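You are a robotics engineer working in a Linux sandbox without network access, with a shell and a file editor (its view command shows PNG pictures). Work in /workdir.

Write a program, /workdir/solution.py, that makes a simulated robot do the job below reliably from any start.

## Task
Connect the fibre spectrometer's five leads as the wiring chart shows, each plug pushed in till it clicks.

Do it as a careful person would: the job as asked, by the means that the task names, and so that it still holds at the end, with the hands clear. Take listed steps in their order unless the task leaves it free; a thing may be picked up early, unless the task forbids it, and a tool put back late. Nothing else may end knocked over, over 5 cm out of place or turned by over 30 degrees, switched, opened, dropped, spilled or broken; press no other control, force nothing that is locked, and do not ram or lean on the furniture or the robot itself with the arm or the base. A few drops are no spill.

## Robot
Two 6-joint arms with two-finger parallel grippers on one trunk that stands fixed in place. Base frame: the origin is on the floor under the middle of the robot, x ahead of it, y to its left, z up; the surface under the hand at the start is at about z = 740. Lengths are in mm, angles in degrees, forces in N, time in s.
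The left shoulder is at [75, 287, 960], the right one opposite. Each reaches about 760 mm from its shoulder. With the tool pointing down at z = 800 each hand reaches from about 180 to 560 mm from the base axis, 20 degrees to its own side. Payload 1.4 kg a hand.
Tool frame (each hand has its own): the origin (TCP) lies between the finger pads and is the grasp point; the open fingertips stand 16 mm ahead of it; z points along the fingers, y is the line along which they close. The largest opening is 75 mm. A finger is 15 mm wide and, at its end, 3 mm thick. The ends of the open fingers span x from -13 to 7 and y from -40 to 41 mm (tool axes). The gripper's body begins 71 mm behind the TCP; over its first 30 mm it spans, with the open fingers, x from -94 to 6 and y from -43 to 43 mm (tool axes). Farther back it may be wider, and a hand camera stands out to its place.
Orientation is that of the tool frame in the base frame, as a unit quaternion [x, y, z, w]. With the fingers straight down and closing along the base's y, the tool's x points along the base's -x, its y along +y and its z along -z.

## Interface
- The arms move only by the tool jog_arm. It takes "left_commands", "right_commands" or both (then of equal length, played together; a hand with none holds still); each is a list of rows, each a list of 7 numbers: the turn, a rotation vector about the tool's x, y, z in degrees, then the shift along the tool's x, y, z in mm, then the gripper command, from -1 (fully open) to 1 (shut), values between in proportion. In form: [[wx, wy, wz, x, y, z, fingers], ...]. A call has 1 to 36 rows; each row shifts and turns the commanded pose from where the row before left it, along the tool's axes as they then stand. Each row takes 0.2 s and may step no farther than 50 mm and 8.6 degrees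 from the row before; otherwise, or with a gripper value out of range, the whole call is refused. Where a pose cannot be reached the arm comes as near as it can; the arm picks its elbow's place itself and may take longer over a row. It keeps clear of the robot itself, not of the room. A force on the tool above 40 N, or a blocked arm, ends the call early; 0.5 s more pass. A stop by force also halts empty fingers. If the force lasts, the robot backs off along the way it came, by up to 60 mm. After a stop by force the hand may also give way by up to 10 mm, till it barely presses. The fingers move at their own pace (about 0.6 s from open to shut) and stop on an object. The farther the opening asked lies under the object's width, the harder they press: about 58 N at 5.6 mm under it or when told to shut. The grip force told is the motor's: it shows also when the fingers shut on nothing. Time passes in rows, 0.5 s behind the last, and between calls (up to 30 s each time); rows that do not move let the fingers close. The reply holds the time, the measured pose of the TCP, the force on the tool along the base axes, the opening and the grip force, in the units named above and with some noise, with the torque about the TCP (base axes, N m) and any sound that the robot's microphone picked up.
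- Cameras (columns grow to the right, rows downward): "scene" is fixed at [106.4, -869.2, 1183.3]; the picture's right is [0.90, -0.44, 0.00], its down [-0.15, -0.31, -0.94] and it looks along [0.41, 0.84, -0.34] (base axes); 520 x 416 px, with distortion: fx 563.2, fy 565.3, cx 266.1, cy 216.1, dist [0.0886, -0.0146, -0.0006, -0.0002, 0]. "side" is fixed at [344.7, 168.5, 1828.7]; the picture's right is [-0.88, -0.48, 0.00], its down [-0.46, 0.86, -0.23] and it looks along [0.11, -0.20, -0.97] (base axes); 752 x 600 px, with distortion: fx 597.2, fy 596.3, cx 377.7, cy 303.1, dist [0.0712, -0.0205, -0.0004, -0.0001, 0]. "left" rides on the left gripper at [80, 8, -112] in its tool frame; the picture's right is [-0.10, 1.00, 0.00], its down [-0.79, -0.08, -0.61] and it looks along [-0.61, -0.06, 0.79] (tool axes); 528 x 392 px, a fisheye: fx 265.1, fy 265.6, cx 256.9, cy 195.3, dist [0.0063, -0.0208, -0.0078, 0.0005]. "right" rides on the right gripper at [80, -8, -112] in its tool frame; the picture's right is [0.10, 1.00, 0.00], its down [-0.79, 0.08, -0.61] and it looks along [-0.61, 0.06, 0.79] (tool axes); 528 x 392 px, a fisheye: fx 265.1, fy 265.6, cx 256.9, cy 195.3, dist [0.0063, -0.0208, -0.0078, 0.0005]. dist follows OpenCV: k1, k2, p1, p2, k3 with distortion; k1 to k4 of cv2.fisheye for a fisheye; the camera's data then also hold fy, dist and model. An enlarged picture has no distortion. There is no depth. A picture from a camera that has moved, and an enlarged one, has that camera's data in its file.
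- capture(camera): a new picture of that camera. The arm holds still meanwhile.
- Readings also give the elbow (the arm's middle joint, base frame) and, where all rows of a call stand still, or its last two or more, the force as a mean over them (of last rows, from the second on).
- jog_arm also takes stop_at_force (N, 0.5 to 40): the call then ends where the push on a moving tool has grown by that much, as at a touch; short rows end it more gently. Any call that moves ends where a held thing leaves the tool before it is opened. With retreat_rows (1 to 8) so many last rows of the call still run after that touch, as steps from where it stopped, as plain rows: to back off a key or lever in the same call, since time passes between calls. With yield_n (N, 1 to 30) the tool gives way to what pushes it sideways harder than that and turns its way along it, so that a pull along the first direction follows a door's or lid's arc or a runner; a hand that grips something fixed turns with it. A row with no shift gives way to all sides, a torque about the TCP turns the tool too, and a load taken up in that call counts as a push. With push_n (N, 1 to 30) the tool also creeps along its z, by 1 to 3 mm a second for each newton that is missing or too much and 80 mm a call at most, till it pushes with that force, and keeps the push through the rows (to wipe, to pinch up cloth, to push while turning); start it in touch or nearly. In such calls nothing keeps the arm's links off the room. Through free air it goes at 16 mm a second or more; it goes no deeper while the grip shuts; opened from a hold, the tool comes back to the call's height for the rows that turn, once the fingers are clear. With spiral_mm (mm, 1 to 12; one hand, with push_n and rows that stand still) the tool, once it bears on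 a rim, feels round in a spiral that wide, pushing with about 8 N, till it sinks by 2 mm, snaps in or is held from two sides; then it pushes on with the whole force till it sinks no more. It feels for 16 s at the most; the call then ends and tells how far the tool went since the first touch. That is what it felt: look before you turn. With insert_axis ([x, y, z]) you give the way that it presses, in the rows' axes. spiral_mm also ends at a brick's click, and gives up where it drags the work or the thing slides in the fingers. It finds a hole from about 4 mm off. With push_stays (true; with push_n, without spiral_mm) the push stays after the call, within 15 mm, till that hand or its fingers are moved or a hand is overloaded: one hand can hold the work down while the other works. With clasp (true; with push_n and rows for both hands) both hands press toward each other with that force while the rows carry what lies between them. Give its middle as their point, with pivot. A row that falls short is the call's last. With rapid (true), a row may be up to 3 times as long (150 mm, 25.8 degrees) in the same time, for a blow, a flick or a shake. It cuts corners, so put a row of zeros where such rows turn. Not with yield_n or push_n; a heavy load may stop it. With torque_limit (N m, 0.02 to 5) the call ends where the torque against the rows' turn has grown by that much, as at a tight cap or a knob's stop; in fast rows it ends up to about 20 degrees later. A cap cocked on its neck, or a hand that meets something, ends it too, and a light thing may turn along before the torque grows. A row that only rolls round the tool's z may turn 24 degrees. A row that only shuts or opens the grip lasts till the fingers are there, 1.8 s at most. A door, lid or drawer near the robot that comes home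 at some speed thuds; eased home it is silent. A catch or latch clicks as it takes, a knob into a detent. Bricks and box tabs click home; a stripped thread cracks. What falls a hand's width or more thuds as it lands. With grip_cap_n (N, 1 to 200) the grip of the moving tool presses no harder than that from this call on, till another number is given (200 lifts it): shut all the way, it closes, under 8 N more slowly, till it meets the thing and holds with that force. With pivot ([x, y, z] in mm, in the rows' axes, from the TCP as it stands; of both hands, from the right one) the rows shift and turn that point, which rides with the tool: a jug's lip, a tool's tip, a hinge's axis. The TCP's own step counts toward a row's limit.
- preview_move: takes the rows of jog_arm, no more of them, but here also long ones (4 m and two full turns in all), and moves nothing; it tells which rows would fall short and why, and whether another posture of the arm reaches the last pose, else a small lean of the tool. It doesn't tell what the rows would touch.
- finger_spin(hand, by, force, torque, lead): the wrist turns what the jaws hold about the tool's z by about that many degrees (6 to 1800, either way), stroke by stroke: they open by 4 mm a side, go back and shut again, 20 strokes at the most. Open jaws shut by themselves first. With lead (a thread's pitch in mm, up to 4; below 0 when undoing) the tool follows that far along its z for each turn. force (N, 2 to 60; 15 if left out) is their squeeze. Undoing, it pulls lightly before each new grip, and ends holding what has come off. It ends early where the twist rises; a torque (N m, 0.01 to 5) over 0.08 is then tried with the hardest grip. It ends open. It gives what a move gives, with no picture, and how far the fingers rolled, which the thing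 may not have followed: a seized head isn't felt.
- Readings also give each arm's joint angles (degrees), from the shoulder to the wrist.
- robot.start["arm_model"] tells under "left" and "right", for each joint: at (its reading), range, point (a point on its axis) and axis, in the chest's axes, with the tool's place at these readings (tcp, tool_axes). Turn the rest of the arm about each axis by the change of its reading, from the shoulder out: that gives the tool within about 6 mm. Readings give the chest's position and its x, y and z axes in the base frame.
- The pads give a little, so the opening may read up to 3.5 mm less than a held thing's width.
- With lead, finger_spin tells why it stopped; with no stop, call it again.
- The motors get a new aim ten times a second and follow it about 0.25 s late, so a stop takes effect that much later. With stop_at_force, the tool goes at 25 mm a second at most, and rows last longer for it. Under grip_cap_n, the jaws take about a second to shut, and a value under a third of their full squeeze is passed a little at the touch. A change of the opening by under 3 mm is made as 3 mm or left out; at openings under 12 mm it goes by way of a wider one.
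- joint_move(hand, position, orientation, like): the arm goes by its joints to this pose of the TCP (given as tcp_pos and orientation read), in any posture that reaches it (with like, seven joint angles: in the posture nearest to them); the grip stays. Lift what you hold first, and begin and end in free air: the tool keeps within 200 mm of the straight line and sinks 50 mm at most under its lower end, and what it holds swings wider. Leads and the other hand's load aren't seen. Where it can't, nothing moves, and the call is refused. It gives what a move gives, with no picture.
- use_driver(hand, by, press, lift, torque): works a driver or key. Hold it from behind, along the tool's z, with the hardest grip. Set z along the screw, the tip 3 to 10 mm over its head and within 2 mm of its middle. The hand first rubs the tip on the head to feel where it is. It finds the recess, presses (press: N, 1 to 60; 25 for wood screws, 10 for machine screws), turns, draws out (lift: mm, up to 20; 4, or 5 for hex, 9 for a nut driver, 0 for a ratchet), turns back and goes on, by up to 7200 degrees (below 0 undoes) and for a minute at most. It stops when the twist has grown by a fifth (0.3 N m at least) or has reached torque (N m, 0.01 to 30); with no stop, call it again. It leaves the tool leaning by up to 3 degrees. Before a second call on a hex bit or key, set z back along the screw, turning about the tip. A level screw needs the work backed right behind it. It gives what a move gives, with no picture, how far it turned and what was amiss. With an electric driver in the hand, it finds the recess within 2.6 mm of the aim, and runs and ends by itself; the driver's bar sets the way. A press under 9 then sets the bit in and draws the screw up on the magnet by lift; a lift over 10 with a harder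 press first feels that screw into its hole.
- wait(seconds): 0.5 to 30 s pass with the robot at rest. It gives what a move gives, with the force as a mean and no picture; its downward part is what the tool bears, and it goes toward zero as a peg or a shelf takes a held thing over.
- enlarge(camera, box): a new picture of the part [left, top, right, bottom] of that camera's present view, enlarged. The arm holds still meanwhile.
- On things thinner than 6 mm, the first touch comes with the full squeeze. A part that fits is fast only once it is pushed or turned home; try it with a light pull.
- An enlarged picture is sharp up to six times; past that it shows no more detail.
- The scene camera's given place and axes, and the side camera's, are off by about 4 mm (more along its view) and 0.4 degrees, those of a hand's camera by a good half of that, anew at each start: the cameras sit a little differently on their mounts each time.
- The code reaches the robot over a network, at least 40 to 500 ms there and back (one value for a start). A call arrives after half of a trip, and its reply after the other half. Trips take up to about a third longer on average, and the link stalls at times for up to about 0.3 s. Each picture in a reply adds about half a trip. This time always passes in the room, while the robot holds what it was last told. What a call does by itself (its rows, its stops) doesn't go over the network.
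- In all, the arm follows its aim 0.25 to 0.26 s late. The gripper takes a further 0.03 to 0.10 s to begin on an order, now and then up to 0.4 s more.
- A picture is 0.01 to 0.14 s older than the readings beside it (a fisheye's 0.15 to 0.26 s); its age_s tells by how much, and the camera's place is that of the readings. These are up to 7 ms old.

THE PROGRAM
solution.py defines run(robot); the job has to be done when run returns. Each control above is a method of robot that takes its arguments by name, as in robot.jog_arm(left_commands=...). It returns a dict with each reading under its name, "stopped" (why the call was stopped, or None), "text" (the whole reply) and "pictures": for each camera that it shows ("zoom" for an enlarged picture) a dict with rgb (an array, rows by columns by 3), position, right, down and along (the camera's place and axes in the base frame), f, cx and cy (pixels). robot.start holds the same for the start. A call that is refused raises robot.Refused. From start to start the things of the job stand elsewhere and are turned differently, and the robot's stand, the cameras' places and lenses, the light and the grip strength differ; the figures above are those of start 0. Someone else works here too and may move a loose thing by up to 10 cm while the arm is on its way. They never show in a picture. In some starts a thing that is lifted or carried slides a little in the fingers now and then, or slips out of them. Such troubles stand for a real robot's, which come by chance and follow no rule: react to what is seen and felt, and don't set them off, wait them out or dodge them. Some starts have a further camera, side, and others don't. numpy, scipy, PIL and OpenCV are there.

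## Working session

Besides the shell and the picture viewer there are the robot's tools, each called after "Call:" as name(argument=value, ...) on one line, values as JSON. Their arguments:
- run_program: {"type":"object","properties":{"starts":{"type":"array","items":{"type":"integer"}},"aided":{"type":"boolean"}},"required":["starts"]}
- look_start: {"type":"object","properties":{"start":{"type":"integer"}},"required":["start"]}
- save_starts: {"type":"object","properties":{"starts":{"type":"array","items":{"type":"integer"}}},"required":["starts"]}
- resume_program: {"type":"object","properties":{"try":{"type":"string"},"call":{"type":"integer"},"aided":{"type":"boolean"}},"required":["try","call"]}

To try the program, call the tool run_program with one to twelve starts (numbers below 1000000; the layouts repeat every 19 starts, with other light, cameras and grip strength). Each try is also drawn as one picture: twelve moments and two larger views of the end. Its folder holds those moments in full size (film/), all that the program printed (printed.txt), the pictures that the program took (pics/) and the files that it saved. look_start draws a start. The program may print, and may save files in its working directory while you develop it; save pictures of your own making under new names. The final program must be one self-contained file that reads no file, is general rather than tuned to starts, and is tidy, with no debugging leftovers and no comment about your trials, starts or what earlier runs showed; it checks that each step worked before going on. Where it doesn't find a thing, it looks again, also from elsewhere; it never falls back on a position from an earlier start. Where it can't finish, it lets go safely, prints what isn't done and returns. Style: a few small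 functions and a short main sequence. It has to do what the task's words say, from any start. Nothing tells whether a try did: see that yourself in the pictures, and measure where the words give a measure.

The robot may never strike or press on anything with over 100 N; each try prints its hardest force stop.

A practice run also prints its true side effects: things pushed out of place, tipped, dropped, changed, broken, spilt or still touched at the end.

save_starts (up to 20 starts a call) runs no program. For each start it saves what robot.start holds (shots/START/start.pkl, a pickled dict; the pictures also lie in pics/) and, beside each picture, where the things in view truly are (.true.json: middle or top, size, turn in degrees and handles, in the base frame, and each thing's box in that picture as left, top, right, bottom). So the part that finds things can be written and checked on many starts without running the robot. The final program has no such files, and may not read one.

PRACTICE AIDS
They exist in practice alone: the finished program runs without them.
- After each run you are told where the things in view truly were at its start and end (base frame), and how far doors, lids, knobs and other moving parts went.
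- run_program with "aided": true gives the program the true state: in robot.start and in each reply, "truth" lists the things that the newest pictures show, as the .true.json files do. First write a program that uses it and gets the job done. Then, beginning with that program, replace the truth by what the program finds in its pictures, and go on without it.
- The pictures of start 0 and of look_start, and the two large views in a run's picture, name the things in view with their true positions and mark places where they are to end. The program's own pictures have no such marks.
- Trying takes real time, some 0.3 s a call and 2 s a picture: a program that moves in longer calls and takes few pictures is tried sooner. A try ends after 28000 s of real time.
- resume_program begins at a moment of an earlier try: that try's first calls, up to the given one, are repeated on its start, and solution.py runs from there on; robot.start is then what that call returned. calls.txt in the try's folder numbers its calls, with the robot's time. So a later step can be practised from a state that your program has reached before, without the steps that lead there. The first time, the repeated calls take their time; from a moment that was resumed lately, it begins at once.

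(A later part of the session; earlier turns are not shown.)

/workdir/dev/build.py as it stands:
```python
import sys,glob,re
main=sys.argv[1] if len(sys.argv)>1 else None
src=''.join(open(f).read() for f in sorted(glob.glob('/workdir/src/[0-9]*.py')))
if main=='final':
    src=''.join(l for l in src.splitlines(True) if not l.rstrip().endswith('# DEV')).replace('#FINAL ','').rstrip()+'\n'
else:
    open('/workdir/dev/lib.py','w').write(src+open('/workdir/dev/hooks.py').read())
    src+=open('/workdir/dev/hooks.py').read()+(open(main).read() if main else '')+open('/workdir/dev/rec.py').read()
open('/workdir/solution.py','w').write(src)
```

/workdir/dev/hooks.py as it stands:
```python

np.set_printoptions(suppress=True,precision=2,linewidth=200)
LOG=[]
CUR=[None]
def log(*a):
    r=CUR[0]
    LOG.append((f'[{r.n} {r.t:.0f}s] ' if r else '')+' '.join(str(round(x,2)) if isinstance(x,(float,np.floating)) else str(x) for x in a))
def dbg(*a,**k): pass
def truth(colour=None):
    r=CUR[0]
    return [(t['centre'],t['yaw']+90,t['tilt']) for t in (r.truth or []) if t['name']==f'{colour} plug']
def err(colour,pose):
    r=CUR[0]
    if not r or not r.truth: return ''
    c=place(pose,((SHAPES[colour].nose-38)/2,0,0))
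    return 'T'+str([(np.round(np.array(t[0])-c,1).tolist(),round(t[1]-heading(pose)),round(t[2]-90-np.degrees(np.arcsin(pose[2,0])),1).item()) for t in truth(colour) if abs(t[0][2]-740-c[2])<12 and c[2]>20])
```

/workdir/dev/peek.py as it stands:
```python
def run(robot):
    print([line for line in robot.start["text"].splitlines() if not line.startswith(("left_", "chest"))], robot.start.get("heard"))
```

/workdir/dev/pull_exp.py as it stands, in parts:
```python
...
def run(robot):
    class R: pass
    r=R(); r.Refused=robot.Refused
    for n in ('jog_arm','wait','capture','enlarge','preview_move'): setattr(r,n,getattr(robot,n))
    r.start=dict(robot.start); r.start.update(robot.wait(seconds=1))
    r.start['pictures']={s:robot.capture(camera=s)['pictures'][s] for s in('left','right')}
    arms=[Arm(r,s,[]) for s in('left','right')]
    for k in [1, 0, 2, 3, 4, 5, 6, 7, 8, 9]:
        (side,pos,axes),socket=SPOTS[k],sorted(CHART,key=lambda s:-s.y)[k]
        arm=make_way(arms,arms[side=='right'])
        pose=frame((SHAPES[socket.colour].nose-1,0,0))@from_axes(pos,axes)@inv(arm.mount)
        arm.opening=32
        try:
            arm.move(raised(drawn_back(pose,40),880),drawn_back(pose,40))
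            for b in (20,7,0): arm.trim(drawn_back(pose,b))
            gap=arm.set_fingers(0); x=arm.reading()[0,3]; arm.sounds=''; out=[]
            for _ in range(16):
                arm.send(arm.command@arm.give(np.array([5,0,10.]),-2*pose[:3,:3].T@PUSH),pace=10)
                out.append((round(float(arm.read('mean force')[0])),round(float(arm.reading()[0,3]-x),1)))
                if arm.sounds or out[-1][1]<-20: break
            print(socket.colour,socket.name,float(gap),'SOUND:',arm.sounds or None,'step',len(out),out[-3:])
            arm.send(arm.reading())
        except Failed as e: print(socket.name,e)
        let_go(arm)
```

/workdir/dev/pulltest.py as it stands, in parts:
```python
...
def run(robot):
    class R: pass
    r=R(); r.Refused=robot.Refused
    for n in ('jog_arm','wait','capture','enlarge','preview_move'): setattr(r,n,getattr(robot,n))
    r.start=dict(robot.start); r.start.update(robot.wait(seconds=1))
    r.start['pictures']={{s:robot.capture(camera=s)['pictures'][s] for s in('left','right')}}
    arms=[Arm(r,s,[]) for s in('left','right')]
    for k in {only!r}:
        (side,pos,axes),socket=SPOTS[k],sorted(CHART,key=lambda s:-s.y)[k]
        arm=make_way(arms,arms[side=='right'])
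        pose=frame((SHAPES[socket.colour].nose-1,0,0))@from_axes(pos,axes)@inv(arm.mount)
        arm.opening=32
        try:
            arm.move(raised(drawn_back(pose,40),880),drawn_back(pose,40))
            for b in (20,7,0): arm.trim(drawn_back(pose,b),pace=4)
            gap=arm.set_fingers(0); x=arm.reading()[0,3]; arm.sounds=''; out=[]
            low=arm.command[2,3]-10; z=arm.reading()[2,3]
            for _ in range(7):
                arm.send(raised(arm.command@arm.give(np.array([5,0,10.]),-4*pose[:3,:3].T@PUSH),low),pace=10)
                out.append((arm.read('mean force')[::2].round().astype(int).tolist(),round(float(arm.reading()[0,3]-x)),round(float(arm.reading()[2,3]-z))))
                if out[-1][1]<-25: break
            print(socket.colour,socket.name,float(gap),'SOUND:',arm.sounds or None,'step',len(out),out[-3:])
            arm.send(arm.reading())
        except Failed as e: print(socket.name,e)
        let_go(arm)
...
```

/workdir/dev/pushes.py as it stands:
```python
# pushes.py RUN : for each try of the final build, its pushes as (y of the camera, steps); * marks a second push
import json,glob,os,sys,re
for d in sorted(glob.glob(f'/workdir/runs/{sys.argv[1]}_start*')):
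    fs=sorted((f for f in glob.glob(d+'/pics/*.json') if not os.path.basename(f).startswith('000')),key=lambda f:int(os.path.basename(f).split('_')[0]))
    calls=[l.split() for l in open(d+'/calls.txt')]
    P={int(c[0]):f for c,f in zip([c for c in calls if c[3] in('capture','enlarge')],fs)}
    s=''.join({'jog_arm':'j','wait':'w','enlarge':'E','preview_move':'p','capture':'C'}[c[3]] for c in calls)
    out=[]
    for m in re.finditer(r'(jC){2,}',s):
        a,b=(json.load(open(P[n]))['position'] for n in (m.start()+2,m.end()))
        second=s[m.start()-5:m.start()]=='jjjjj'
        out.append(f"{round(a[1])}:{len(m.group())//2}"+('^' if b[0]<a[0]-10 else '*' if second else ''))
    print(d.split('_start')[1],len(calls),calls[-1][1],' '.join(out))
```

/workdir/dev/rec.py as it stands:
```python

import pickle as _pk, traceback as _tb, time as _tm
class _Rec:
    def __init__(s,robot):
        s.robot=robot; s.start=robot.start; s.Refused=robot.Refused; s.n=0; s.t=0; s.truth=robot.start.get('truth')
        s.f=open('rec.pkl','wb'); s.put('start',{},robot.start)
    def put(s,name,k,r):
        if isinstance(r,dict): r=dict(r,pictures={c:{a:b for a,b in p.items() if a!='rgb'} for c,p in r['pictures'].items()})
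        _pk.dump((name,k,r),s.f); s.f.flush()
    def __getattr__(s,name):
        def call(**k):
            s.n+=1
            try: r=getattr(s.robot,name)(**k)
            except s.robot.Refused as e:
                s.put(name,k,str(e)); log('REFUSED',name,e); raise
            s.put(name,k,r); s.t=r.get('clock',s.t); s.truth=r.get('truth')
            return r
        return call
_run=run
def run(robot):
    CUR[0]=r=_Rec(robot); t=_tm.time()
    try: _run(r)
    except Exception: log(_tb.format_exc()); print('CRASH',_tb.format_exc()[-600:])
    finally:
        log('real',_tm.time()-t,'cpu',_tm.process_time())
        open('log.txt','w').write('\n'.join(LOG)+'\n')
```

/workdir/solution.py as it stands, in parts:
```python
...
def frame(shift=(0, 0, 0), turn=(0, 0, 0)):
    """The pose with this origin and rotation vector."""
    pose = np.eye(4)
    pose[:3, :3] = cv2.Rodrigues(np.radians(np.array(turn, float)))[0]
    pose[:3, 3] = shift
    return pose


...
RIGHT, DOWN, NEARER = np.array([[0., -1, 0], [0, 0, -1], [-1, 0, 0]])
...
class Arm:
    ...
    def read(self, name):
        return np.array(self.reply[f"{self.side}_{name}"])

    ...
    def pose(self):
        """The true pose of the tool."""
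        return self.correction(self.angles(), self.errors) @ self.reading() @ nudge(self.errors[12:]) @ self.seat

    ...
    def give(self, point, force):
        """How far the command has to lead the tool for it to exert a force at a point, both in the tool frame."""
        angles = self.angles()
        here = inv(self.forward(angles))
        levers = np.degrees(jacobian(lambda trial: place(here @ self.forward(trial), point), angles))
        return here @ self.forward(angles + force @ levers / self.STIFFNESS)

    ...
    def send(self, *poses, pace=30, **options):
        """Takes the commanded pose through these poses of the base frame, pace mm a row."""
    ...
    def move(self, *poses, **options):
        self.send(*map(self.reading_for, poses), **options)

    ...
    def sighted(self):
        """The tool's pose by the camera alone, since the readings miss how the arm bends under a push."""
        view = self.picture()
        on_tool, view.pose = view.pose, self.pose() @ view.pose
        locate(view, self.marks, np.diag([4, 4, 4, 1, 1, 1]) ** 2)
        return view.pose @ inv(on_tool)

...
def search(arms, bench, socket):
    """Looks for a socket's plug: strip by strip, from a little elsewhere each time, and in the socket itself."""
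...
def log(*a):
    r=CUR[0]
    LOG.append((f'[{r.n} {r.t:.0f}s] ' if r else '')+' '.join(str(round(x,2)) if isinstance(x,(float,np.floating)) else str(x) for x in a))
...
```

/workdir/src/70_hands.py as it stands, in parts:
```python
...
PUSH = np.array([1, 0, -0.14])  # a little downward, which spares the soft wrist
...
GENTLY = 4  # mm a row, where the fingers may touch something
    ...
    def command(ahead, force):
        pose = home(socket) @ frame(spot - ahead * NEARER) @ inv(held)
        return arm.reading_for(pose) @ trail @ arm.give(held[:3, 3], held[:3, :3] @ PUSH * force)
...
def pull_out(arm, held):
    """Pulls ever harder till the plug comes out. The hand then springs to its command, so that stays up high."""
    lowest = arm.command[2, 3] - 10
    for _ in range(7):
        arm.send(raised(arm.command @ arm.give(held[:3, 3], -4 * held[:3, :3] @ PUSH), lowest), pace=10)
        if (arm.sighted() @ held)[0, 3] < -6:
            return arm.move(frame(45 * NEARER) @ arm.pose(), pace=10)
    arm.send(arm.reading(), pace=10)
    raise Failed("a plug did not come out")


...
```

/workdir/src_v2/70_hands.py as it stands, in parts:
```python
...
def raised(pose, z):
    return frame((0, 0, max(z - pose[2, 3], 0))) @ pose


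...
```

Call:
run_program(starts=[221,222,223,224,225,226])

```text
start 221: the program ran to its end; ended at 917 s after 724 calls; force stops 0; side effects: none; picture: runs/062_start221/film.png
truly, at the start (base frame, mm): power lead middle [331.0, 383.0, 743.0]; black plug middle [419.0, 473.0, 746.0], turned -64.0 degrees; black plug middle [459.0, 386.0, 746.0], turned -70.0 degrees; fibre lead middle [358.0, 285.0, 743.0]; orange plug middle [486.0, 297.0, 746.0], turned -101.0 degrees; orange plug middle [460.0, 206.0, 746.0], turned -106.0 degrees; shutter lead middle [351.0, 99.0, 743.0]; green plug middle [473.0, 142.0, 746.0], turned -92.0 degrees; green plug middle [469.0, 46.0, 746.0], turned -92.0 degrees; fibre lead middle [350.0, -39.0, 743.0]; blue plug middle [479.0, -45.0, 746.0], turned -114.0 degrees; blue plug middle [440.0, -132.0, 746.0], turned -114.0 degrees; data lead middle [404.0, -229.0, 743.0]; red plug middle [529.0, -210.0, 746.0], turned -103.0 degrees; red plug middle [507.0, -303.0, 746.0], turned -103.0 degrees
truly, at the end (base frame, mm): power lead middle [433.0, 363.0, 758.0]; black plug middle [541.0, 445.0, 780.0], turned -90.0 degrees; black plug middle [541.0, 340.0, 780.0], turned -90.0 degrees; fibre lead middle [430.0, 223.0, 756.0]; orange plug middle [543.0, 285.0, 780.0], turned -90.0 degrees; orange plug middle [543.0, 135.0, 780.0], turned -90.0 degrees; shutter lead middle [438.0, 110.0, 757.0]; green plug middle [542.0, 230.0, 780.0], turned -89.0 degrees; green plug middle [542.0, -15.0, 780.0], turned -90.0 degrees; fibre lead middle [427.0, 8.0, 758.0]; blue plug middle [543.0, 81.0, 780.0], turned -90.0 degrees; blue plug middle [543.0, -70.0, 780.0], turned -90.0 degrees; data lead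 middle [426.0, -177.0, 758.0]; red plug middle [540.0, -125.0, 780.0], turned -90.0 degrees; red plug middle [540.0, -235.0, 780.0], turned -90.0 degrees
10 of 10 plugs are in.

start 222: the program ran to its end; ended at 859 s after 695 calls; force stops 0; side effects: none; picture: runs/062_start222/film.png
truly, at the start (base frame, mm): power lead middle [290.0, 398.0, 743.0]; black plug middle [417.0, 384.0, 746.0], turned -118.0 degrees; black plug middle [371.0, 300.0, 746.0], turned -118.0 degrees; fibre lead middle [331.0, 201.0, 743.0]; orange plug middle [459.0, 224.0, 746.0], turned -102.0 degrees; orange plug middle [439.0, 130.0, 746.0], turned -102.0 degrees; shutter lead middle [308.0, -34.0, 743.0]; green plug middle [406.0, 49.0, 746.0], turned -72.0 degrees; green plug middle [436.0, -42.0, 746.0], turned -72.0 degrees; fibre lead middle [336.0, -173.0, 743.0]; blue plug middle [462.0, -144.0, 746.0], turned -99.0 degrees; blue plug middle [448.0, -239.0, 746.0], turned -99.0 degrees; data lead middle [333.0, -317.0, 743.0]; red plug middle [457.0, -292.0, 746.0], turned -101.0 degrees; red plug middle [439.0, -386.0, 746.0], turned -101.0 degrees
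truly, at the end (base frame, mm): power lead middle [376.0, 239.0, 758.0]; black plug middle [491.0, 295.0, 780.0], turned -90.0 degrees; black plug middle [491.0, 190.0, 780.0], turned -90.0 degrees; fibre lead middle [377.0, 58.0, 758.0]; orange plug middle [493.0, 135.0, 780.0], turned -90.0 degrees; orange plug middle [493.0, -15.0, 780.0], turned -90.0 degrees; shutter lead middle [387.0, -40.0, 758.0]; green plug middle [492.0, 80.0, 780.0], turned -90.0 degrees; green plug middle [492.0, -165.0, 780.0], turned -90.0 degrees; fibre lead middle [377.0, -142.0, 757.0]; blue plug middle [493.0, -69.0, 780.0], turned -90.0 degrees; blue plug middle [493.0, -220.0, 780.0], turned -90.0 degrees; data lead middle [376.0, -326.0, 758.0]; red plug middle [490.0, -275.0, 780.0], turned -90.0 degrees; red plug middle [490.0, -385.0, 780.0], turned -90.0 degrees
10 of 10 plugs are in.

start 223: the program ran to its end; ended at 886 s after 780 calls; force stops 0; side effects: none; picture: runs/062_start223/film.png
truly, at the start (base frame, mm): power lead middle [381.0, 499.0, 743.0]; black plug middle [508.0, 496.0, 746.0], turned -113.0 degrees; black plug middle [470.0, 408.0, 746.0], turned -113.0 degrees; fibre lead middle [351.0, 212.0, 743.0]; orange plug middle [475.0, 248.0, 746.0], turned -95.0 degrees; orange plug middle [466.0, 153.0, 746.0], turned -95.0 degrees; shutter lead middle [291.0, 33.0, 743.0]; green plug middle [383.0, 126.0, 746.0], turned -67.0 degrees; green plug middle [419.0, 35.0, 746.0], turned -66.0 degrees; fibre lead middle [337.0, -73.0, 743.0]; blue plug middle [446.0, -6.0, 746.0], turned -83.0 degrees; blue plug middle [464.0, -101.0, 746.0], turned -82.0 degrees; data lead middle [339.0, -237.0, 743.0]; red plug middle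 [458.0, -192.0, 746.0], turned -92.0 degrees; red plug middle [455.0, -288.0, 746.0], turned -92.0 degrees
truly, at the end (base frame, mm): power lead middle [375.0, 341.0, 758.0]; black plug middle [491.0, 395.0, 780.0], turned -90.0 degrees; black plug middle [491.0, 290.0, 780.0], turned -90.0 degrees; fibre lead middle [377.0, 159.0, 758.0]; orange plug middle [493.0, 235.0, 780.0], turned -90.0 degrees; orange plug middle [493.0, 85.0, 780.0], turned -90.0 degrees; shutter lead middle [389.0, 61.0, 756.0]; green plug middle [492.0, 180.0, 780.0], turned -90.0 degrees; green plug middle [492.0, -65.0, 780.0], turned -90.0 degrees; fibre lead middle [381.0, -29.0, 757.0]; blue plug middle [493.0, 31.0, 780.0], turned -90.0 degrees; blue plug middle [493.0, -120.0, 780.0], turned -90.0 degrees; data lead middle [376.0, -235.0, 758.0]; red plug middle [490.0, -175.0, 780.0], turned -90.0 degrees; red plug middle [490.0, -285.0, 780.0], turned -90.0 degrees
10 of 10 plugs are in.

start 224: the program ran to its end; ended at 1431 s after 1123 calls; force stops 0; side effects: none; picture: runs/062_start224/film.png
truly, at the start (base frame, mm): power lead middle [294.0, 145.0, 743.0]; black plug middle [414.0, 187.0, 746.0], turned -93.0 degrees; black plug middle [409.0, 92.0, 746.0], turned -93.0 degrees; fibre lead middle [286.0, -31.0, 743.0]; orange plug middle [385.0, 52.0, 746.0], turned -72.0 degrees; orange plug middle [415.0, -40.0, 746.0], turned -72.0 degrees; shutter lead middle [258.0, -105.0, 744.0]; green plug middle [345.0, -14.0, 746.0], turned -65.0 degrees; green plug middle [389.0, -98.0, 746.0], turned -66.0 degrees; fibre lead middle [308.0, -200.0, 743.0]; blue plug middle [427.0, -155.0, 746.0], turned -88.0 degrees; blue plug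 middle [429.0, -251.0, 746.0], turned -89.0 degrees; data lead middle [265.0, -386.0, 743.0]; red plug middle [392.0, -375.0, 746.0], turned -107.0 degrees; red plug middle [363.0, -467.0, 746.0], turned -107.0 degrees
truly, at the end (base frame, mm): power lead middle [325.0, 196.0, 759.0]; black plug middle [441.0, 245.0, 780.0], turned -90.0 degrees; black plug middle [441.0, 140.0, 780.0], turned -90.0 degrees; fibre lead middle [329.0, 14.0, 754.0]; orange plug middle [443.0, 85.0, 780.0], turned -90.0 degrees; orange plug middle [443.0, -65.0, 780.0], turned -90.0 degrees; shutter lead middle [369.0, -82.0, 766.0]; green plug middle [442.0, 30.0, 780.0], turned -89.0 degrees; green plug middle [442.0, -214.0, 780.0], turned -92.0 degrees; fibre lead middle [327.0, -194.0, 758.0]; blue plug middle [442.0, -119.0, 780.0], turned -90.0 degrees; blue plug middle [443.0, -270.0, 780.0], turned -90.0 degrees; data lead middle [326.0, -376.0, 758.0]; red plug middle [440.0, -325.0, 780.0], turned -90.0 degrees; red plug middle [440.0, -435.0, 780.0], turned -90.0 degrees
10 of 10 plugs are in.

start 225: the program ran to its end; ended at 741 s after 701 calls; force stops 0; side effects: none; picture: runs/062_start225/film.png
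truly, at the start (base frame, mm): power lead middle [263.0, 419.0, 741.0]; black plug middle [389.0, 434.0, 746.0], turned -106.0 degrees; black plug middle [363.0, 341.0, 746.0], turned -106.0 degrees; fibre lead middle [283.0, 254.0, 742.0]; orange plug middle [410.0, 280.0, 746.0], turned -100.0 degrees; orange plug middle [393.0, 185.0, 746.0], turned -100.0 degrees; shutter lead middle [314.0, 25.0, 743.0]; green plug middle [444.0, 7.0, 746.0], turned -120.0 degrees; green plug middle [392.0, -76.0, 746.0], turned -116.0 degrees; fibre lead middle [372.0, -69.0, 743.0]; blue plug middle [501.0, -62.0, 746.0], turned -109.0 degrees; blue plug middle [471.0, -153.0, 746.0], turned -109.0 degrees; data lead middle [394.0, -337.0, 743.0]; red plug middle [494.0, -259.0, 746.0], turned -74.0 degrees; red plug middle [520.0, -351.0, 746.0], turned -74.0 degrees
truly, at the end (base frame, mm): power lead middle [426.0, 338.0, 759.0]; black plug middle [541.0, 395.0, 780.0], turned -90.0 degrees; black plug middle [541.0, 290.0, 780.0], turned -90.0 degrees; fibre lead middle [427.0, 157.0, 757.0]; orange plug middle [543.0, 235.0, 780.0], turned -90.0 degrees; orange plug middle [543.0, 85.0, 780.0], turned -90.0 degrees; shutter lead middle [437.0, 59.0, 759.0]; green plug middle [542.0, 180.0, 780.0], turned -90.0 degrees; green plug middle [542.0, -65.0, 780.0], turned -90.0 degrees; fibre lead middle [429.0, -36.0, 757.0]; blue plug middle [543.0, 31.0, 780.0], turned -90.0 degrees; blue plug middle [543.0, -120.0, 780.0], turned -90.0 degrees; data lead middle [426.0, -227.0, 758.0]; red plug middle [540.0, -175.0, 780.0], turned -90.0 degrees; red plug middle [540.0, -285.0, 780.0], turned -90.0 degrees
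10 of 10 plugs are in.

start 226: the program ran to its end; ended at 782 s after 694 calls; force stops 0; side effects: none; picture: runs/062_start226/film.png
truly, at the start (base frame, mm): power lead middle [312.0, 390.0, 743.0]; black plug middle [438.0, 369.0, 746.0], turned -122.0 degrees; black plug middle [387.0, 287.0, 746.0], turned -122.0 degrees; fibre lead middle [302.0, 70.0, 743.0]; orange plug middle [371.0, 182.0, 746.0], turned -53.0 degrees; orange plug middle [426.0, 102.0, 746.0], turned -52.0 degrees; shutter lead middle [381.0, 27.0, 743.0]; green plug middle [510.0, 18.0, 746.0], turned -115.0 degrees; green plug middle [468.0, -69.0, 746.0], turned -115.0 degrees; fibre lead middle [334.0, -194.0, 743.0]; blue plug middle [462.0, -175.0, 746.0], turned -103.0 degrees; blue plug middle [440.0, -268.0, 746.0], turned -103.0 degrees; data lead middle [406.0, -350.0, 743.0]; red plug middle [532.0, -360.0, 746.0], turned -117.0 degrees; red plug middle [489.0, -446.0, 746.0], turned -117.0 degrees
truly, at the end (base frame, mm): power lead middle [425.0, 238.0, 759.0]; black plug middle [541.0, 295.0, 780.0], turned -90.0 degrees; black plug middle [541.0, 190.0, 780.0], turned -90.0 degrees; fibre lead middle [427.0, 57.0, 758.0]; orange plug middle [543.0, 135.0, 780.0], turned -90.0 degrees; orange plug middle [543.0, -15.0, 780.0], turned -90.0 degrees; shutter lead middle [438.0, -44.0, 757.0]; green plug middle [542.0, 80.0, 780.0], turned -90.0 degrees; green plug middle [542.0, -165.0, 780.0], turned -90.0 degrees; fibre lead middle [427.0, -141.0, 757.0]; blue plug middle [543.0, -69.0, 780.0], turned -90.0 degrees; blue plug middle [543.0, -220.0, 780.0], turned -90.0 degrees; data lead middle [426.0, -326.0, 758.0]; red plug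 middle [540.0, -275.0, 780.0], turned -90.0 degrees; red plug middle [540.0, -385.0, 780.0], turned -90.0 degrees
10 of 10 plugs are in.
```

```bash
cd /workdir && python3 - <<'EOF'
import glob,re,numpy as np
def stats(pats):
    G=[];H=[];F=[]
    for p in pats:
        for f in glob.glob(f'/workdir/runs/{p}_start*/log.txt'):
            for l in open(f,errors='ignore'):
                m=re.search(r'\] grasp \[([^\]]*)\] \S+ \[([^\]]*)\]',l)
                if m: G.append([float(x) for x in m.group(1).split()][:3]); F.append(np.linalg.norm([float(x) for x in m.group(2).split()]))
                m=re.search(r'\] hand \[([^\]]*)\]',l)
                if m: H.append([float(x) for x in m.group(1).split()][:3])
    for n,A in (('grasp',G),('hand',H)):
        print(pats,n,len(A),np.percentile(A,[5,50,95],axis=0).round(1).T.tolist())
    print('force',np.percentile(F,[50,95,100]).round(1))
stats(['032','034']); stats(['062'])
EOF
python3 dev/pushes.py 062; grep -a -c STEP runs/062_start224/log.txt; grep -a -E 'STEP|!! [^s]|FAILED' runs/062_start224/log.txt | cut -c1-150; python3 dev/build.py final && python3 dev/lint.py && cp solution.py dev/final_v11.py && rm -rf src_v11 && cp -r src src_v11; diff dev/final_v10.py solution.py; ls runs/062_start224/film | tail -4
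```

```text
['032', '034'] grasp 320 [[-1.4, -0.1, 1.3], [-0.9, -0.0, 1.0], [-0.7, 0.2, 1.4]]
['032', '034'] hand 264 [[-1.8, -0.0, 1.8], [-0.4, -0.0, 0.4], [-0.5, 0.6, 1.7]]
force [0.9 5.4 9.9]
['062'] grasp 72 [[-1.3, -0.4, 0.9], [-0.8, -0.1, 0.8], [-0.6, -0.1, 1.0]]
['062'] hand 63 [[-1.7, -0.2, 2.1], [-0.4, -0.0, 0.3], [-0.8, 0.3, 1.3]]
force [0.9 2.9 5.7]
221 724 916.6 232:8 -14:7 137:8 289:8 290:13* 346:7 453:7 82:8 -67:6 -123:9 -237:7
222 695 858.6 -72:8 -228:6 -284:8 -397:8 97:7 -169:6 2:9 149:7 205:8 307:7
223 780 886.3 178:7 -294:8 -76:7 82:8 236:8 291:8 401:7 21:8 -131:9 -187:7
224 1123 1430.3 -279:8 -337:8 -455:8 247:7 138:8 82:8 36:16 26:16* -219:7 -115:4 -118:3 -119:2 -115:7 -59:6
225 701 740.8 102:8 248:6 302:7 402:9 196:8 48:8 -73:7 -128:8 -183:7 -291:7
226 694 781.6 -171:8 90:7 -75:6 -227:9 -280:6 -388:7 201:7 -5:7 145:6 302:9
14
[155 180s] STEP right blue [ -28.54 -241.      4.71] 1.79 Grip(lean=46, back=0, skew=0) None
[196 232s] STEP right blue [ -60.56 -261.34    6.33] -7.81 Grip(lean=30, back=0, skew=0) None
[233 283s] STEP right blue [ -27.03 -335.99    5.05] 0.42 Grip(lean=40, back=0, skew=-10) Socket(colour='blue', name='spectrometer FIBRE', y=-355)
[287 365s] STEP right red [ -61.89 -459.84    6.08] -17.5 Grip(lean=46, back=0, skew=0) Socket(colour='red', name='spectrometer DATA', y=-410)
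[350 446s] STEP right red [ -91.15 -551.46    6.29] -17.61 Grip(lean=46, back=0, skew=10) Socket(colour='red', name='mini computer DATA', y=-520)
[406 532s] STEP left black [-39.22 102.62   4.55] -2.81 Grip(lean=46, back=0, skew=0) Socket(colour='black', name='power unit OUT', y=160)
[459 609s] STEP left black [-43.92   6.59   4.49] -2.91 Grip(lean=46, back=0, skew=0) Socket(colour='black', name='light source POWER', y=55)
[521 687s] STEP left orange [-70.99 -33.61   6.22] 17.96 Grip(lean=40, back=0, skew=0) Socket(colour='orange', name='light source LIGHT', y=0)
[623 798s] STEP right green [ -70.31 -184.52    4.31] 21.91 Grip(lean=30, back=0, skew=0) None
[747 862s] STEP right green [-110.94  -99.69    6.42] 25.59 Grip(lean=40, back=0, skew=20) Socket(colour='green', name='light source SHUTTER', y=-55)
[815 985s] STEP left green [-14.58 -55.07  39.99] -0.1 Grip(lean=60, back=-3, skew=0) Socket(colour='green', name='light source SHUTTER', y=-55)
[873 1062s] STEP right green [ -44.49 -184.1     6.35] 28.14 Grip(lean=46, back=0, skew=0) Socket(colour='green', name='spectrometer SYNC', y=-299.2)
[926 1138s] STEP right blue [ -53.94 -302.05    6.74] -32.23 Grip(lean=46, back=0, skew=0) Socket(colour='blue', name='sample sphere OUT', y=-205)
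[1038 1300s] STEP right orange [ -41.95 -125.42    6.32] 17.63 Grip(lean=46, back=0, skew=0) Socket(colour='orange', name='sample sphere IN', y=-150)
unused []
1083a1084
> GENTLY = 4  # mm a row, where the fingers may touch something
1127,1130c1128,1131
<         arm.trim(drawn_back(pose @ tool, 7))
<         arm.trim(pose @ tool)
<         if norm(arm.read("mean force")) > 20:
<             raise Failed(f"something is in the hand's way at the {plug.colour} plug")
---
>         for distance in (7, 0):
>             arm.trim(drawn_back(pose @ tool, distance), pace=GENTLY)
>             if norm(arm.read("mean force")) > 20:
>                 raise Failed(f"something is in the hand's way at the {plug.colour} plug")
1158c1159
<                 arm.trim(pose)
---
>                 arm.trim(pose, pace=GENTLY)
1160c1161
<     arm.move(lying((*place(now, PLUG_MIDDLE)[:2], PLUG_HEIGHT / 2 + 3), heading(now)) @ inv(held))
---
>     arm.move(lying((*place(now, PLUG_MIDDLE)[:2], PLUG_HEIGHT / 2 + 3), heading(now)) @ inv(held), pace=GENTLY)
1235c1236,1237
<     """Pulls ever harder till the plug comes out of its socket."""
---
>     """Pulls ever harder till the plug comes out. The hand then springs to its command, so that stays up high."""
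>     lowest = arm.command[2, 3] - 10
1237c1239
<         arm.send(arm.command @ arm.give(held[:3, 3], -4 * held[:3, :3] @ PUSH), pace=10)
---
>         arm.send(raised(arm.command @ arm.give(held[:3, 3], -4 * held[:3, :3] @ PUSH), lowest), pace=10)
08_836s.png
09_978s.png
10_1207s.png
11_1431s.png
```

View /workdir/runs/062_start224/film.png

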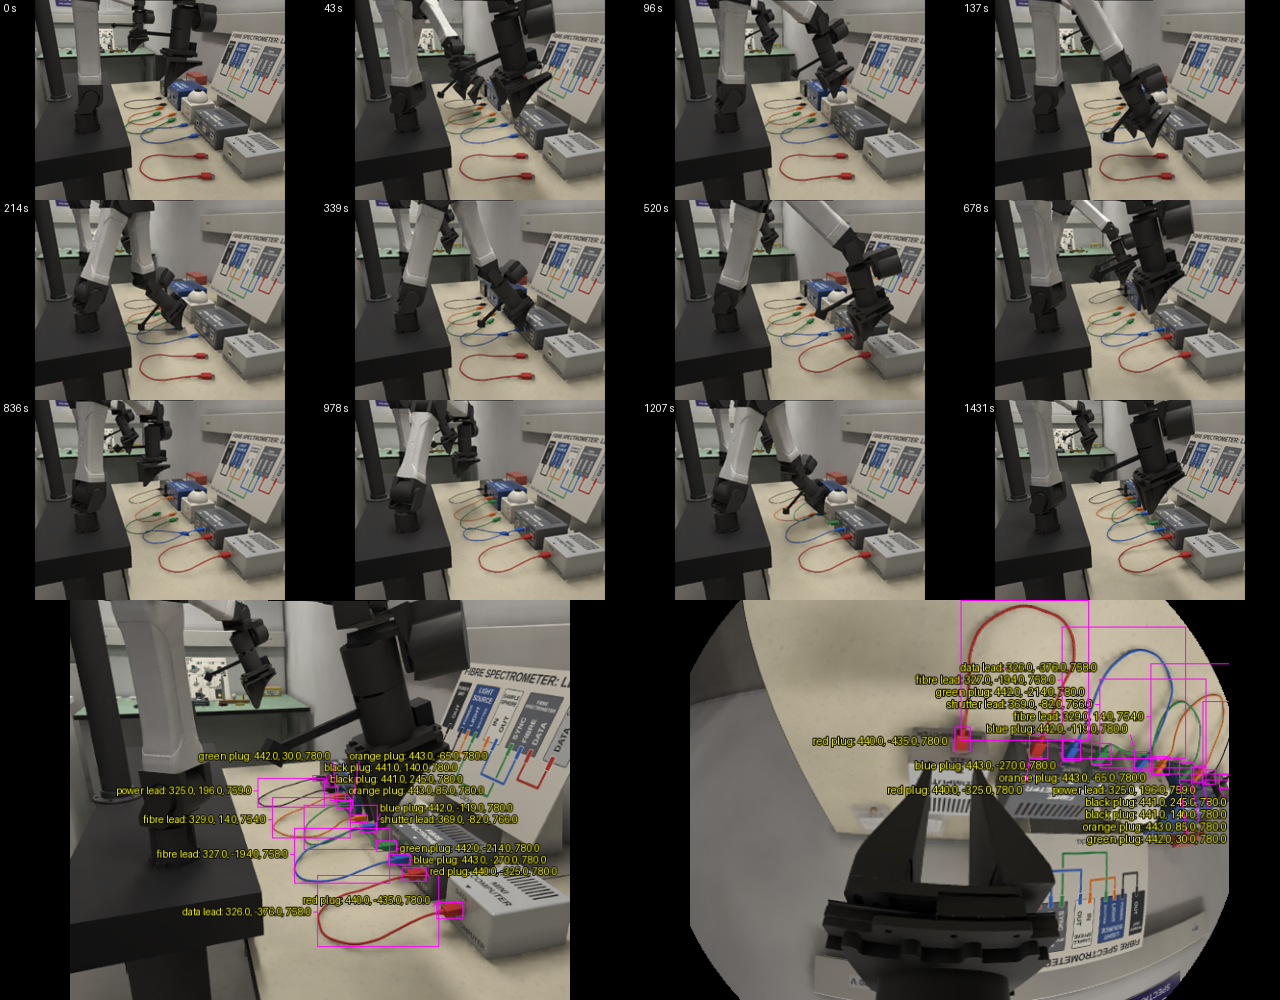

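```bash
cd /workdir && for n in 221 224; do grep -a -c 'snap' runs/062_start$n/log.txt; done; python3 dev/pulltest.py 062_start224 3 6 5
```

```text
9
9
1123
```

Call:
resume_program(try="062_start224", call=1123)

```text
start 224: the program ran to its end; ended at 1503 s after 37 calls; force stops 1, the hardest at 54 N; side effects: none; picture: runs/063_start224/film.png
truly, at the start (base frame, mm): power lead middle [294.0, 145.0, 743.0]; black plug middle [414.0, 187.0, 746.0], turned -93.0 degrees; black plug middle [409.0, 92.0, 746.0], turned -93.0 degrees; fibre lead middle [286.0, -31.0, 743.0]; orange plug middle [385.0, 52.0, 746.0], turned -72.0 degrees; orange plug middle [415.0, -40.0, 746.0], turned -72.0 degrees; shutter lead middle [258.0, -105.0, 744.0]; green plug middle [345.0, -14.0, 746.0], turned -65.0 degrees; green plug middle [389.0, -98.0, 746.0], turned -66.0 degrees; fibre lead middle [308.0, -200.0, 743.0]; blue plug middle [427.0, -155.0, 746.0], turned -88.0 degrees; blue plug middle [429.0, -251.0, 746.0], turned -89.0 degrees; data lead middle [265.0, -386.0, 743.0]; red plug middle [392.0, -375.0, 746.0], turned -107.0 degrees; red plug middle [363.0, -467.0, 746.0], turned -107.0 degrees
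truly, at the end (base frame, mm): power lead middle [325.0, 196.0, 759.0]; black plug middle [441.0, 245.0, 780.0], turned -90.0 degrees; black plug middle [441.0, 140.0, 780.0], turned -90.0 degrees; fibre lead middle [330.0, 13.0, 754.0]; orange plug middle [443.0, 85.0, 780.0], turned -90.0 degrees; orange plug middle [443.0, -65.0, 780.0], turned -90.0 degrees; shutter lead middle [346.0, -103.0, 750.0]; green plug middle [396.0, 31.0, 746.0], turned -60.0 degrees; green plug middle [438.0, -215.0, 781.0], turned -89.0 degrees; fibre lead middle [310.0, -211.0, 752.0]; blue plug middle [410.0, -127.0, 749.0], turned -83.0 degrees; blue plug middle [443.0, -270.0, 780.0], turned -90.0 degrees; data lead middle [326.0, -376.0, 758.0]; red plug middle [440.0, -325.0, 780.0], turned -90.0 degrees; red plug middle [440.0, -435.0, 780.0], turned -90.0 degrees; wiring chart middle [726.0, -136.0, 916.0], turned -91.0 degrees
green light source SHUTTER 16.0 SOUND: pop step 4 [([8, 0], -5, -1), ([12, 0], -8, 0), ([2, 0], -48, -11)]
spectrometer SYNC the right arm could not finish a move
blue sample sphere OUT 12.1 SOUND: pop step 3 [([2, 1], -2, -1), ([14, -5], -4, 1), ([1, 0], -32, -10)]
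```

```bash
cd /workdir && cp dev/peek.py solution.py && tail -24 runs/063_start224/calls.txt | tr '\n' ';'
```

```text
1137 1457.3 s jog_arm;1138 1459.0 s jog_arm;1139 1460.9 s jog_arm;1140 1464.5 s jog_arm;1141 1467.0 s jog_arm;1142 1469.1 s jog_arm;1143 1471.0 s jog_arm;1144 1472.8 s jog_arm;1145 1474.6 s jog_arm;1146 1476.3 s jog_arm;1147 1477.7 s jog_arm;1148 1479.4 s jog_arm;1149 1481.4 s jog_arm;1150 1483.9 s jog_arm;1151 1486.4 s jog_arm;1152 1488.5 s jog_arm;1153 1490.2 s jog_arm;1154 1491.9 s jog_arm;1155 1493.6 s jog_arm;1156 1495.3 s jog_arm;1157 1497.0 s jog_arm;1158 1498.6 s jog_arm;1159 1500.4 s jog_arm;1160 1502.3 s jog_arm;
```

Call:
resume_program(try="063_start224", call=1147)

```text
start 224: the program ran to its end; ended at 1478 s after 0 calls; force stops 1, the hardest at 54 N; side effects: fs green lead b is still touched; picture: runs/064_start224/film.png
truly, at the start (base frame, mm): power lead middle [294.0, 145.0, 743.0]; black plug middle [414.0, 187.0, 746.0], turned -93.0 degrees; black plug middle [409.0, 92.0, 746.0], turned -93.0 degrees; fibre lead middle [286.0, -31.0, 743.0]; orange plug middle [385.0, 52.0, 746.0], turned -72.0 degrees; orange plug middle [415.0, -40.0, 746.0], turned -72.0 degrees; shutter lead middle [258.0, -105.0, 744.0]; green plug middle [345.0, -14.0, 746.0], turned -65.0 degrees; green plug middle [389.0, -98.0, 746.0], turned -66.0 degrees; fibre lead middle [308.0, -200.0, 743.0]; blue plug middle [427.0, -155.0, 746.0], turned -88.0 degrees; blue plug middle [429.0, -251.0, 746.0], turned -89.0 degrees; data lead middle [265.0, -386.0, 743.0]; red plug middle [392.0, -375.0, 746.0], turned -107.0 degrees; red plug middle [363.0, -467.0, 746.0], turned -107.0 degrees
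truly, at the end (base frame, mm): power lead middle [325.0, 196.0, 759.0]; black plug middle [441.0, 245.0, 780.0], turned -90.0 degrees; black plug middle [441.0, 140.0, 780.0], turned -90.0 degrees; fibre lead middle [330.0, 13.0, 754.0]; orange plug middle [443.0, 85.0, 780.0], turned -90.0 degrees; orange plug middle [443.0, -65.0, 780.0], turned -90.0 degrees; shutter lead middle [347.0, -101.0, 758.0]; green plug middle [396.0, 31.0, 747.0], turned -60.0 degrees; green plug middle [438.0, -215.0, 781.0], turned -89.0 degrees; fibre lead middle [327.0, -194.0, 758.0]; blue plug middle [442.0, -119.0, 780.0], turned -90.0 degrees; blue plug middle [443.0, -270.0, 780.0], turned -90.0 degrees; data lead middle [326.0, -376.0, 758.0]; red plug middle [440.0, -325.0, 780.0], turned -90.0 degrees; red plug middle [440.0, -435.0, 780.0], turned -90.0 degrees; wiring chart middle [726.0, -136.0, 916.0], turned -91.0 degrees
['clock: 1477.7', 'right_tcp_pos: [427.3, -208.0, 811.3]', 'right_orientation: [0.009, 0.907, 0.038, 0.42]', 'right_ft_force: [3.9, -0.3, 0.1]', 'right_wrist_torque: [0.09, -0.13, 0.03]', 'right_finger_gap: 16.0', 'right_gripper_force: 54.6', 'right_joint angles: [16.4, 15.6, 0.0, 146.2, -31.1, 99.0, 13.4]', 'right_elbow: [146.9, -273.9, 1214.2]', "right joints allow a turn about the tool's z of: [100.0, -130.0]", 'stops so far: 1, the hardest at 54 N', 'stopped in row 3 (right hand): the force on the tool passed its limit at 54 N (the readings are from after the stop); the commanded pose is now the measured one'] None
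```

Call:
resume_program(try="063_start224", call=1146)

```text
start 224: the program ran to its end; ended at 1476 s after 0 calls; force stops 0; side effects: fs green lead b is still touched; picture: runs/065_start224/film.png
truly, at the start (base frame, mm): power lead middle [294.0, 145.0, 743.0]; black plug middle [414.0, 187.0, 746.0], turned -93.0 degrees; black plug middle [409.0, 92.0, 746.0], turned -93.0 degrees; fibre lead middle [286.0, -31.0, 743.0]; orange plug middle [385.0, 52.0, 746.0], turned -72.0 degrees; orange plug middle [415.0, -40.0, 746.0], turned -72.0 degrees; shutter lead middle [258.0, -105.0, 744.0]; green plug middle [345.0, -14.0, 746.0], turned -65.0 degrees; green plug middle [389.0, -98.0, 746.0], turned -66.0 degrees; fibre lead middle [308.0, -200.0, 743.0]; blue plug middle [427.0, -155.0, 746.0], turned -88.0 degrees; blue plug middle [429.0, -251.0, 746.0], turned -89.0 degrees; data lead middle [265.0, -386.0, 743.0]; red plug middle [392.0, -375.0, 746.0], turned -107.0 degrees; red plug middle [363.0, -467.0, 746.0], turned -107.0 degrees
truly, at the end (base frame, mm): power lead middle [325.0, 196.0, 759.0]; black plug middle [441.0, 245.0, 780.0], turned -90.0 degrees; black plug middle [441.0, 140.0, 780.0], turned -90.0 degrees; fibre lead middle [330.0, 13.0, 754.0]; orange plug middle [443.0, 85.0, 780.0], turned -90.0 degrees; orange plug middle [443.0, -65.0, 780.0], turned -90.0 degrees; shutter lead middle [350.0, -100.0, 760.0]; green plug middle [396.0, 31.0, 747.0], turned -60.0 degrees; green plug middle [440.0, -215.0, 781.0], turned -90.0 degrees; fibre lead middle [327.0, -194.0, 758.0]; blue plug middle [442.0, -119.0, 780.0], turned -90.0 degrees; blue plug middle [443.0, -270.0, 780.0], turned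 -90.0 degrees; data lead middle [326.0, -376.0, 758.0]; red plug middle [440.0, -325.0, 780.0], turned -90.0 degrees; red plug middle [440.0, -435.0, 780.0], turned -90.0 degrees; wiring chart middle [726.0, -136.0, 916.0], turned -91.0 degrees
['clock: 1476.3', 'right_tcp_pos: [427.1, -207.8, 810.7]', 'right_orientation: [0.008, 0.907, 0.038, 0.42]', 'right_ft_force: [16.4, 1.4, -7.5]', 'right_mean force: [17.7, 1.36, -11.14]', 'right_wrist_torque: [0.07, -0.02, 0.02]', 'right_finger_gap: 16.0', 'right_gripper_force: 55.3', 'right_joint angles: [16.5, 15.8, 0.0, 146.3, -31.5, 98.9, 13.3]', 'right_elbow: [147.8, -273.9, 1214.1]', "right joints allow a turn about the tool's z of: [100.0, -130.0]"] None
```

Call:
resume_program(try="063_start224", call=1145)

```text
start 224: the program ran to its end; ended at 1475 s after 0 calls; force stops 0; side effects: fs green lead b is still touched; picture: runs/066_start224/film.png
truly, at the start (base frame, mm): power lead middle [294.0, 145.0, 743.0]; black plug middle [414.0, 187.0, 746.0], turned -93.0 degrees; black plug middle [409.0, 92.0, 746.0], turned -93.0 degrees; fibre lead middle [286.0, -31.0, 743.0]; orange plug middle [385.0, 52.0, 746.0], turned -72.0 degrees; orange plug middle [415.0, -40.0, 746.0], turned -72.0 degrees; shutter lead middle [258.0, -105.0, 744.0]; green plug middle [345.0, -14.0, 746.0], turned -65.0 degrees; green plug middle [389.0, -98.0, 746.0], turned -66.0 degrees; fibre lead middle [308.0, -200.0, 743.0]; blue plug middle [427.0, -155.0, 746.0], turned -88.0 degrees; blue plug middle [429.0, -251.0, 746.0], turned -89.0 degrees; data lead middle [265.0, -386.0, 743.0]; red plug middle [392.0, -375.0, 746.0], turned -107.0 degrees; red plug middle [363.0, -467.0, 746.0],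 turned -107.0 degrees
truly, at the end (base frame, mm): power lead middle [325.0, 196.0, 759.0]; black plug middle [441.0, 245.0, 780.0], turned -90.0 degrees; black plug middle [441.0, 140.0, 780.0], turned -90.0 degrees; fibre lead middle [330.0, 13.0, 754.0]; orange plug middle [443.0, 85.0, 780.0], turned -90.0 degrees; orange plug middle [443.0, -65.0, 780.0], turned -90.0 degrees; shutter lead middle [351.0, -100.0, 760.0]; green plug middle [396.0, 31.0, 747.0], turned -60.0 degrees; green plug middle [442.0, -215.0, 780.0], turned -90.0 degrees; fibre lead middle [327.0, -194.0, 758.0]; blue plug middle [442.0, -119.0, 780.0], turned -90.0 degrees; blue plug middle [443.0, -270.0, 780.0], turned -90.0 degrees; data lead middle [326.0, -376.0, 758.0]; red plug middle [440.0, -325.0, 780.0], turned -90.0 degrees; red plug middle [440.0, -435.0, 780.0], turned -90.0 degrees; wiring chart middle [726.0, -136.0, 916.0], turned -91.0 degrees
['clock: 1474.6', 'right_tcp_pos: [429.4, -208.3, 809.1]', 'right_orientation: [0.012, 0.901, 0.035, 0.432]', 'right_ft_force: [6.1, 1.0, 0.5]', 'right_mean force: [4.36, 0.56, 0.31]', 'right_wrist_torque: [0.04, -0.01, 0.0]', 'right_finger_gap: 16.2', 'right_gripper_force: 55.3', 'right_joint angles: [16.7, 16.8, 0.0, 147.0, -34.4, 99.9, 13.5]', 'right_elbow: [151.8, -271.9, 1213.1]', "right joints allow a turn about the tool's z of: [100.0, -130.0]"] None
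```

```bash
cd /workdir && python3 - <<'EOF'
p='src/70_hands.py'; s=open(p).read()
def rep(a,b):
    global s
    assert s.count(a)==1,a
    s=s.replace(a,b)
rep('''    lowest = arm.command[2, 3] - 10
    for _ in range(7):
        arm.send(raised(arm.command @ arm.give(held[:3, 3], -4 * held[:3, :3] @ PUSH), lowest), pace=10)
        if (arm.sighted() @ held)[0, 3] < -6:
            return arm.move(frame(45 * NEARER) @ arm.pose(), pace=10)
''','''    lowest = arm.command[2, 3] - 15
    for _ in range(16):
        arm.send(raised(arm.command @ arm.give(held[:3, 3], -1.5 * held[:3, :3] @ PUSH), lowest), pace=GENTLY)
        if (arm.sighted() @ held)[0, 3] < -6:
            return arm.move(frame(45 * NEARER) @ arm.pose(), pace=GENTLY)
        if norm(arm.read("mean force")) > 27:
            break
''')
open(p,'w').write(s)
p='dev/pulltest.py'; s=open(p).read()
rep("low=arm.command[2,3]-10","low=arm.command[2,3]-15")
rep("for _ in range(7):","for _ in range(16):")
rep("-4*pose[:3,:3].T@PUSH),low),pace=10)","-1.5*pose[:3,:3].T@PUSH),low),pace=4)")
rep("if out[-1][1]<-25: break","if out[-1][1]<-25 or norm(arm.read('mean force'))>27: break")
rep("print(socket.name,e)","print(socket.name,e,arm.sounds)")
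open(p,'w').write(s)
EOF
python3 dev/build.py final && python3 dev/lint.py && cp solution.py dev/final_v11.py && rm -rf src_v11 && cp -r src src_v11 && python3 dev/pulltest.py 062_start224 6 0 1 2 3 4 5 7 8 9
```

```text
unused []
1123
```

Call:
resume_program(try="062_start224", call=1123)

```text
start 224: the program ran to its end; ended at 1750 s after 169 calls; force stops 0; side effects: none; picture: runs/067_start224/film.png
truly, at the start (base frame, mm): power lead middle [294.0, 145.0, 743.0]; black plug middle [414.0, 187.0, 746.0], turned -93.0 degrees; black plug middle [409.0, 92.0, 746.0], turned -93.0 degrees; fibre lead middle [286.0, -31.0, 743.0]; orange plug middle [385.0, 52.0, 746.0], turned -72.0 degrees; orange plug middle [415.0, -40.0, 746.0], turned -72.0 degrees; shutter lead middle [258.0, -105.0, 744.0]; green plug middle [345.0, -14.0, 746.0], turned -65.0 degrees; green plug middle [389.0, -98.0, 746.0], turned -66.0 degrees; fibre lead middle [308.0, -200.0, 743.0]; blue plug middle [427.0, -155.0, 746.0], turned -88.0 degrees; blue plug middle [429.0, -251.0, 746.0], turned -89.0 degrees; data lead middle [265.0, -386.0, 743.0]; red plug middle [392.0, -375.0, 746.0], turned -107.0 degrees; red plug middle [363.0, -467.0, 746.0], turned -107.0 degrees
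truly, at the end (base frame, mm): power lead middle [289.0, 194.0, 743.0]; black plug middle [410.0, 248.0, 746.0], turned -90.0 degrees; black plug middle [404.0, 146.0, 746.0], turned -88.0 degrees; fibre lead middle [290.0, 14.0, 745.0]; orange plug middle [404.0, 94.0, 747.0], turned -93.0 degrees; orange plug middle [407.0, -69.0, 751.0], turned -93.0 degrees; shutter lead middle [323.0, -95.0, 744.0]; green plug middle [395.0, 27.0, 746.0], turned -68.0 degrees; green plug middle [404.0, -219.0, 746.0], turned -87.0 degrees; fibre lead middle [291.0, -203.0, 744.0]; blue plug middle [412.0, -124.0, 747.0], turned -84.0 degrees; blue plug middle [406.0, -285.0, 746.0], turned -103.0 degrees; data lead middle [293.0, -380.0, 743.0]; red plug middle [414.0, -328.0, 746.0], turned -89.0 degrees; red plug middle [407.0, -421.0, 746.0], turned -84.0 degrees; sample bag middle [737.0, -475.0, 750.0], turned -96.0 degrees
green spectrometer SYNC 16.0 SOUND: pop step 8 [([11, 0], -4, -1), ([7, -1], -9, -1), ([1, 0], -35, -15)]
black power unit OUT 12.1 SOUND: pop step 7 [([11, -1], -2, 0), ([15, -4], -5, 0), ([0, 0], -32, -14)]
black light source POWER 12.1 SOUND: pop step 9 [([15, -4], -4, -1), ([16, -5], -7, 0), ([1, 0], -37, -15)]
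orange light source LIGHT 12.1 SOUND: pop step 9 [([12, 0], -4, -1), ([16, -3], -7, 0), ([4, 1], -40, -13)]
green light source SHUTTER 16.2 SOUND: pop step 10 [([13, -1], -6, -1), ([11, 0], -9, 0), ([0, 0], -47, -15)]
orange sample sphere IN 12.1 SOUND: pop step 9 [([12, 0], -5, -1), ([7, 2], -11, -1), ([1, 0], -34, -14)]
blue sample sphere OUT 12.1 SOUND: pop step 8 [([11, 0], -3, -1), ([15, -3], -5, 0), ([0, 1], -30, -12)]
blue spectrometer FIBRE 12.1 SOUND: pop step 7 [([7, 0], -2, -1), ([12, -3], -5, -1), ([0, 0], -35, -14)]
red spectrometer DATA 16.0 SOUND: pop step 7 [([10, 0], -2, 0), ([14, -5], -4, 0), ([1, 0], -29, -14)]
red mini computer DATA 16.2 SOUND: pop step 9 [([20, -10], -4, 0), ([13, -4], -17, -6), ([1, 0], -35, -16)]
```

```bash
cd /workdir && python3 dev/build.py final && cmp solution.py dev/final_v11.py && python3 dev/lint.py && wc -l solution.py && grep -n -E "DEV|FINAL|truth|open\(|pickle|SPOTS|log\(" solution.py | head; awk 'length>120' solution.py | wc -l; sed -n 1,22p solution.py
```

```text
unused []
1376 solution.py
274:    red, green, blue = cv2.split(np.log(cv2.GaussianBlur(view.rgb, (0, 0), 0.7) / view.white + 6))
446:    coloured, light = likeness(view, colour), np.log(cv2.GaussianBlur(view.rgb, (0, 0), 1) + 6).mean(-1)
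0
"""Connects the fibre spectrometer's five leads as the wiring chart shows.

The units are screwed down in one row, so their fronts serve as the reference for everything. The row frame has
its origin on the bench under the LIGHT socket, x into the units, y to the left and z up. Each hand camera finds
its own pose in that frame, and with it the error of its arm's readings. Lengths are in mm, angles in degrees.
"""
from collections import Counter, namedtuple
from contextlib import suppress
from functools import cache
from itertools import islice, product

import cv2
import numpy as np
from numpy.linalg import inv, norm
from scipy import ndimage
from scipy.spatial.transform import Rotation

Unit = namedtuple("Unit", "left right height colour")
Socket = namedtuple("Socket", "colour name y")

UNITS = [Unit(222, 126, 75, (50, 50, 48)), Unit(83, -83, 100, (50, 70, 115)), Unit(-123, -231, 85, (135, 135, 130)),
         Unit(-272, -438, 80, (68, 70, 72)), Unit(-480, -588, 75, (108, 110, 112))]
```

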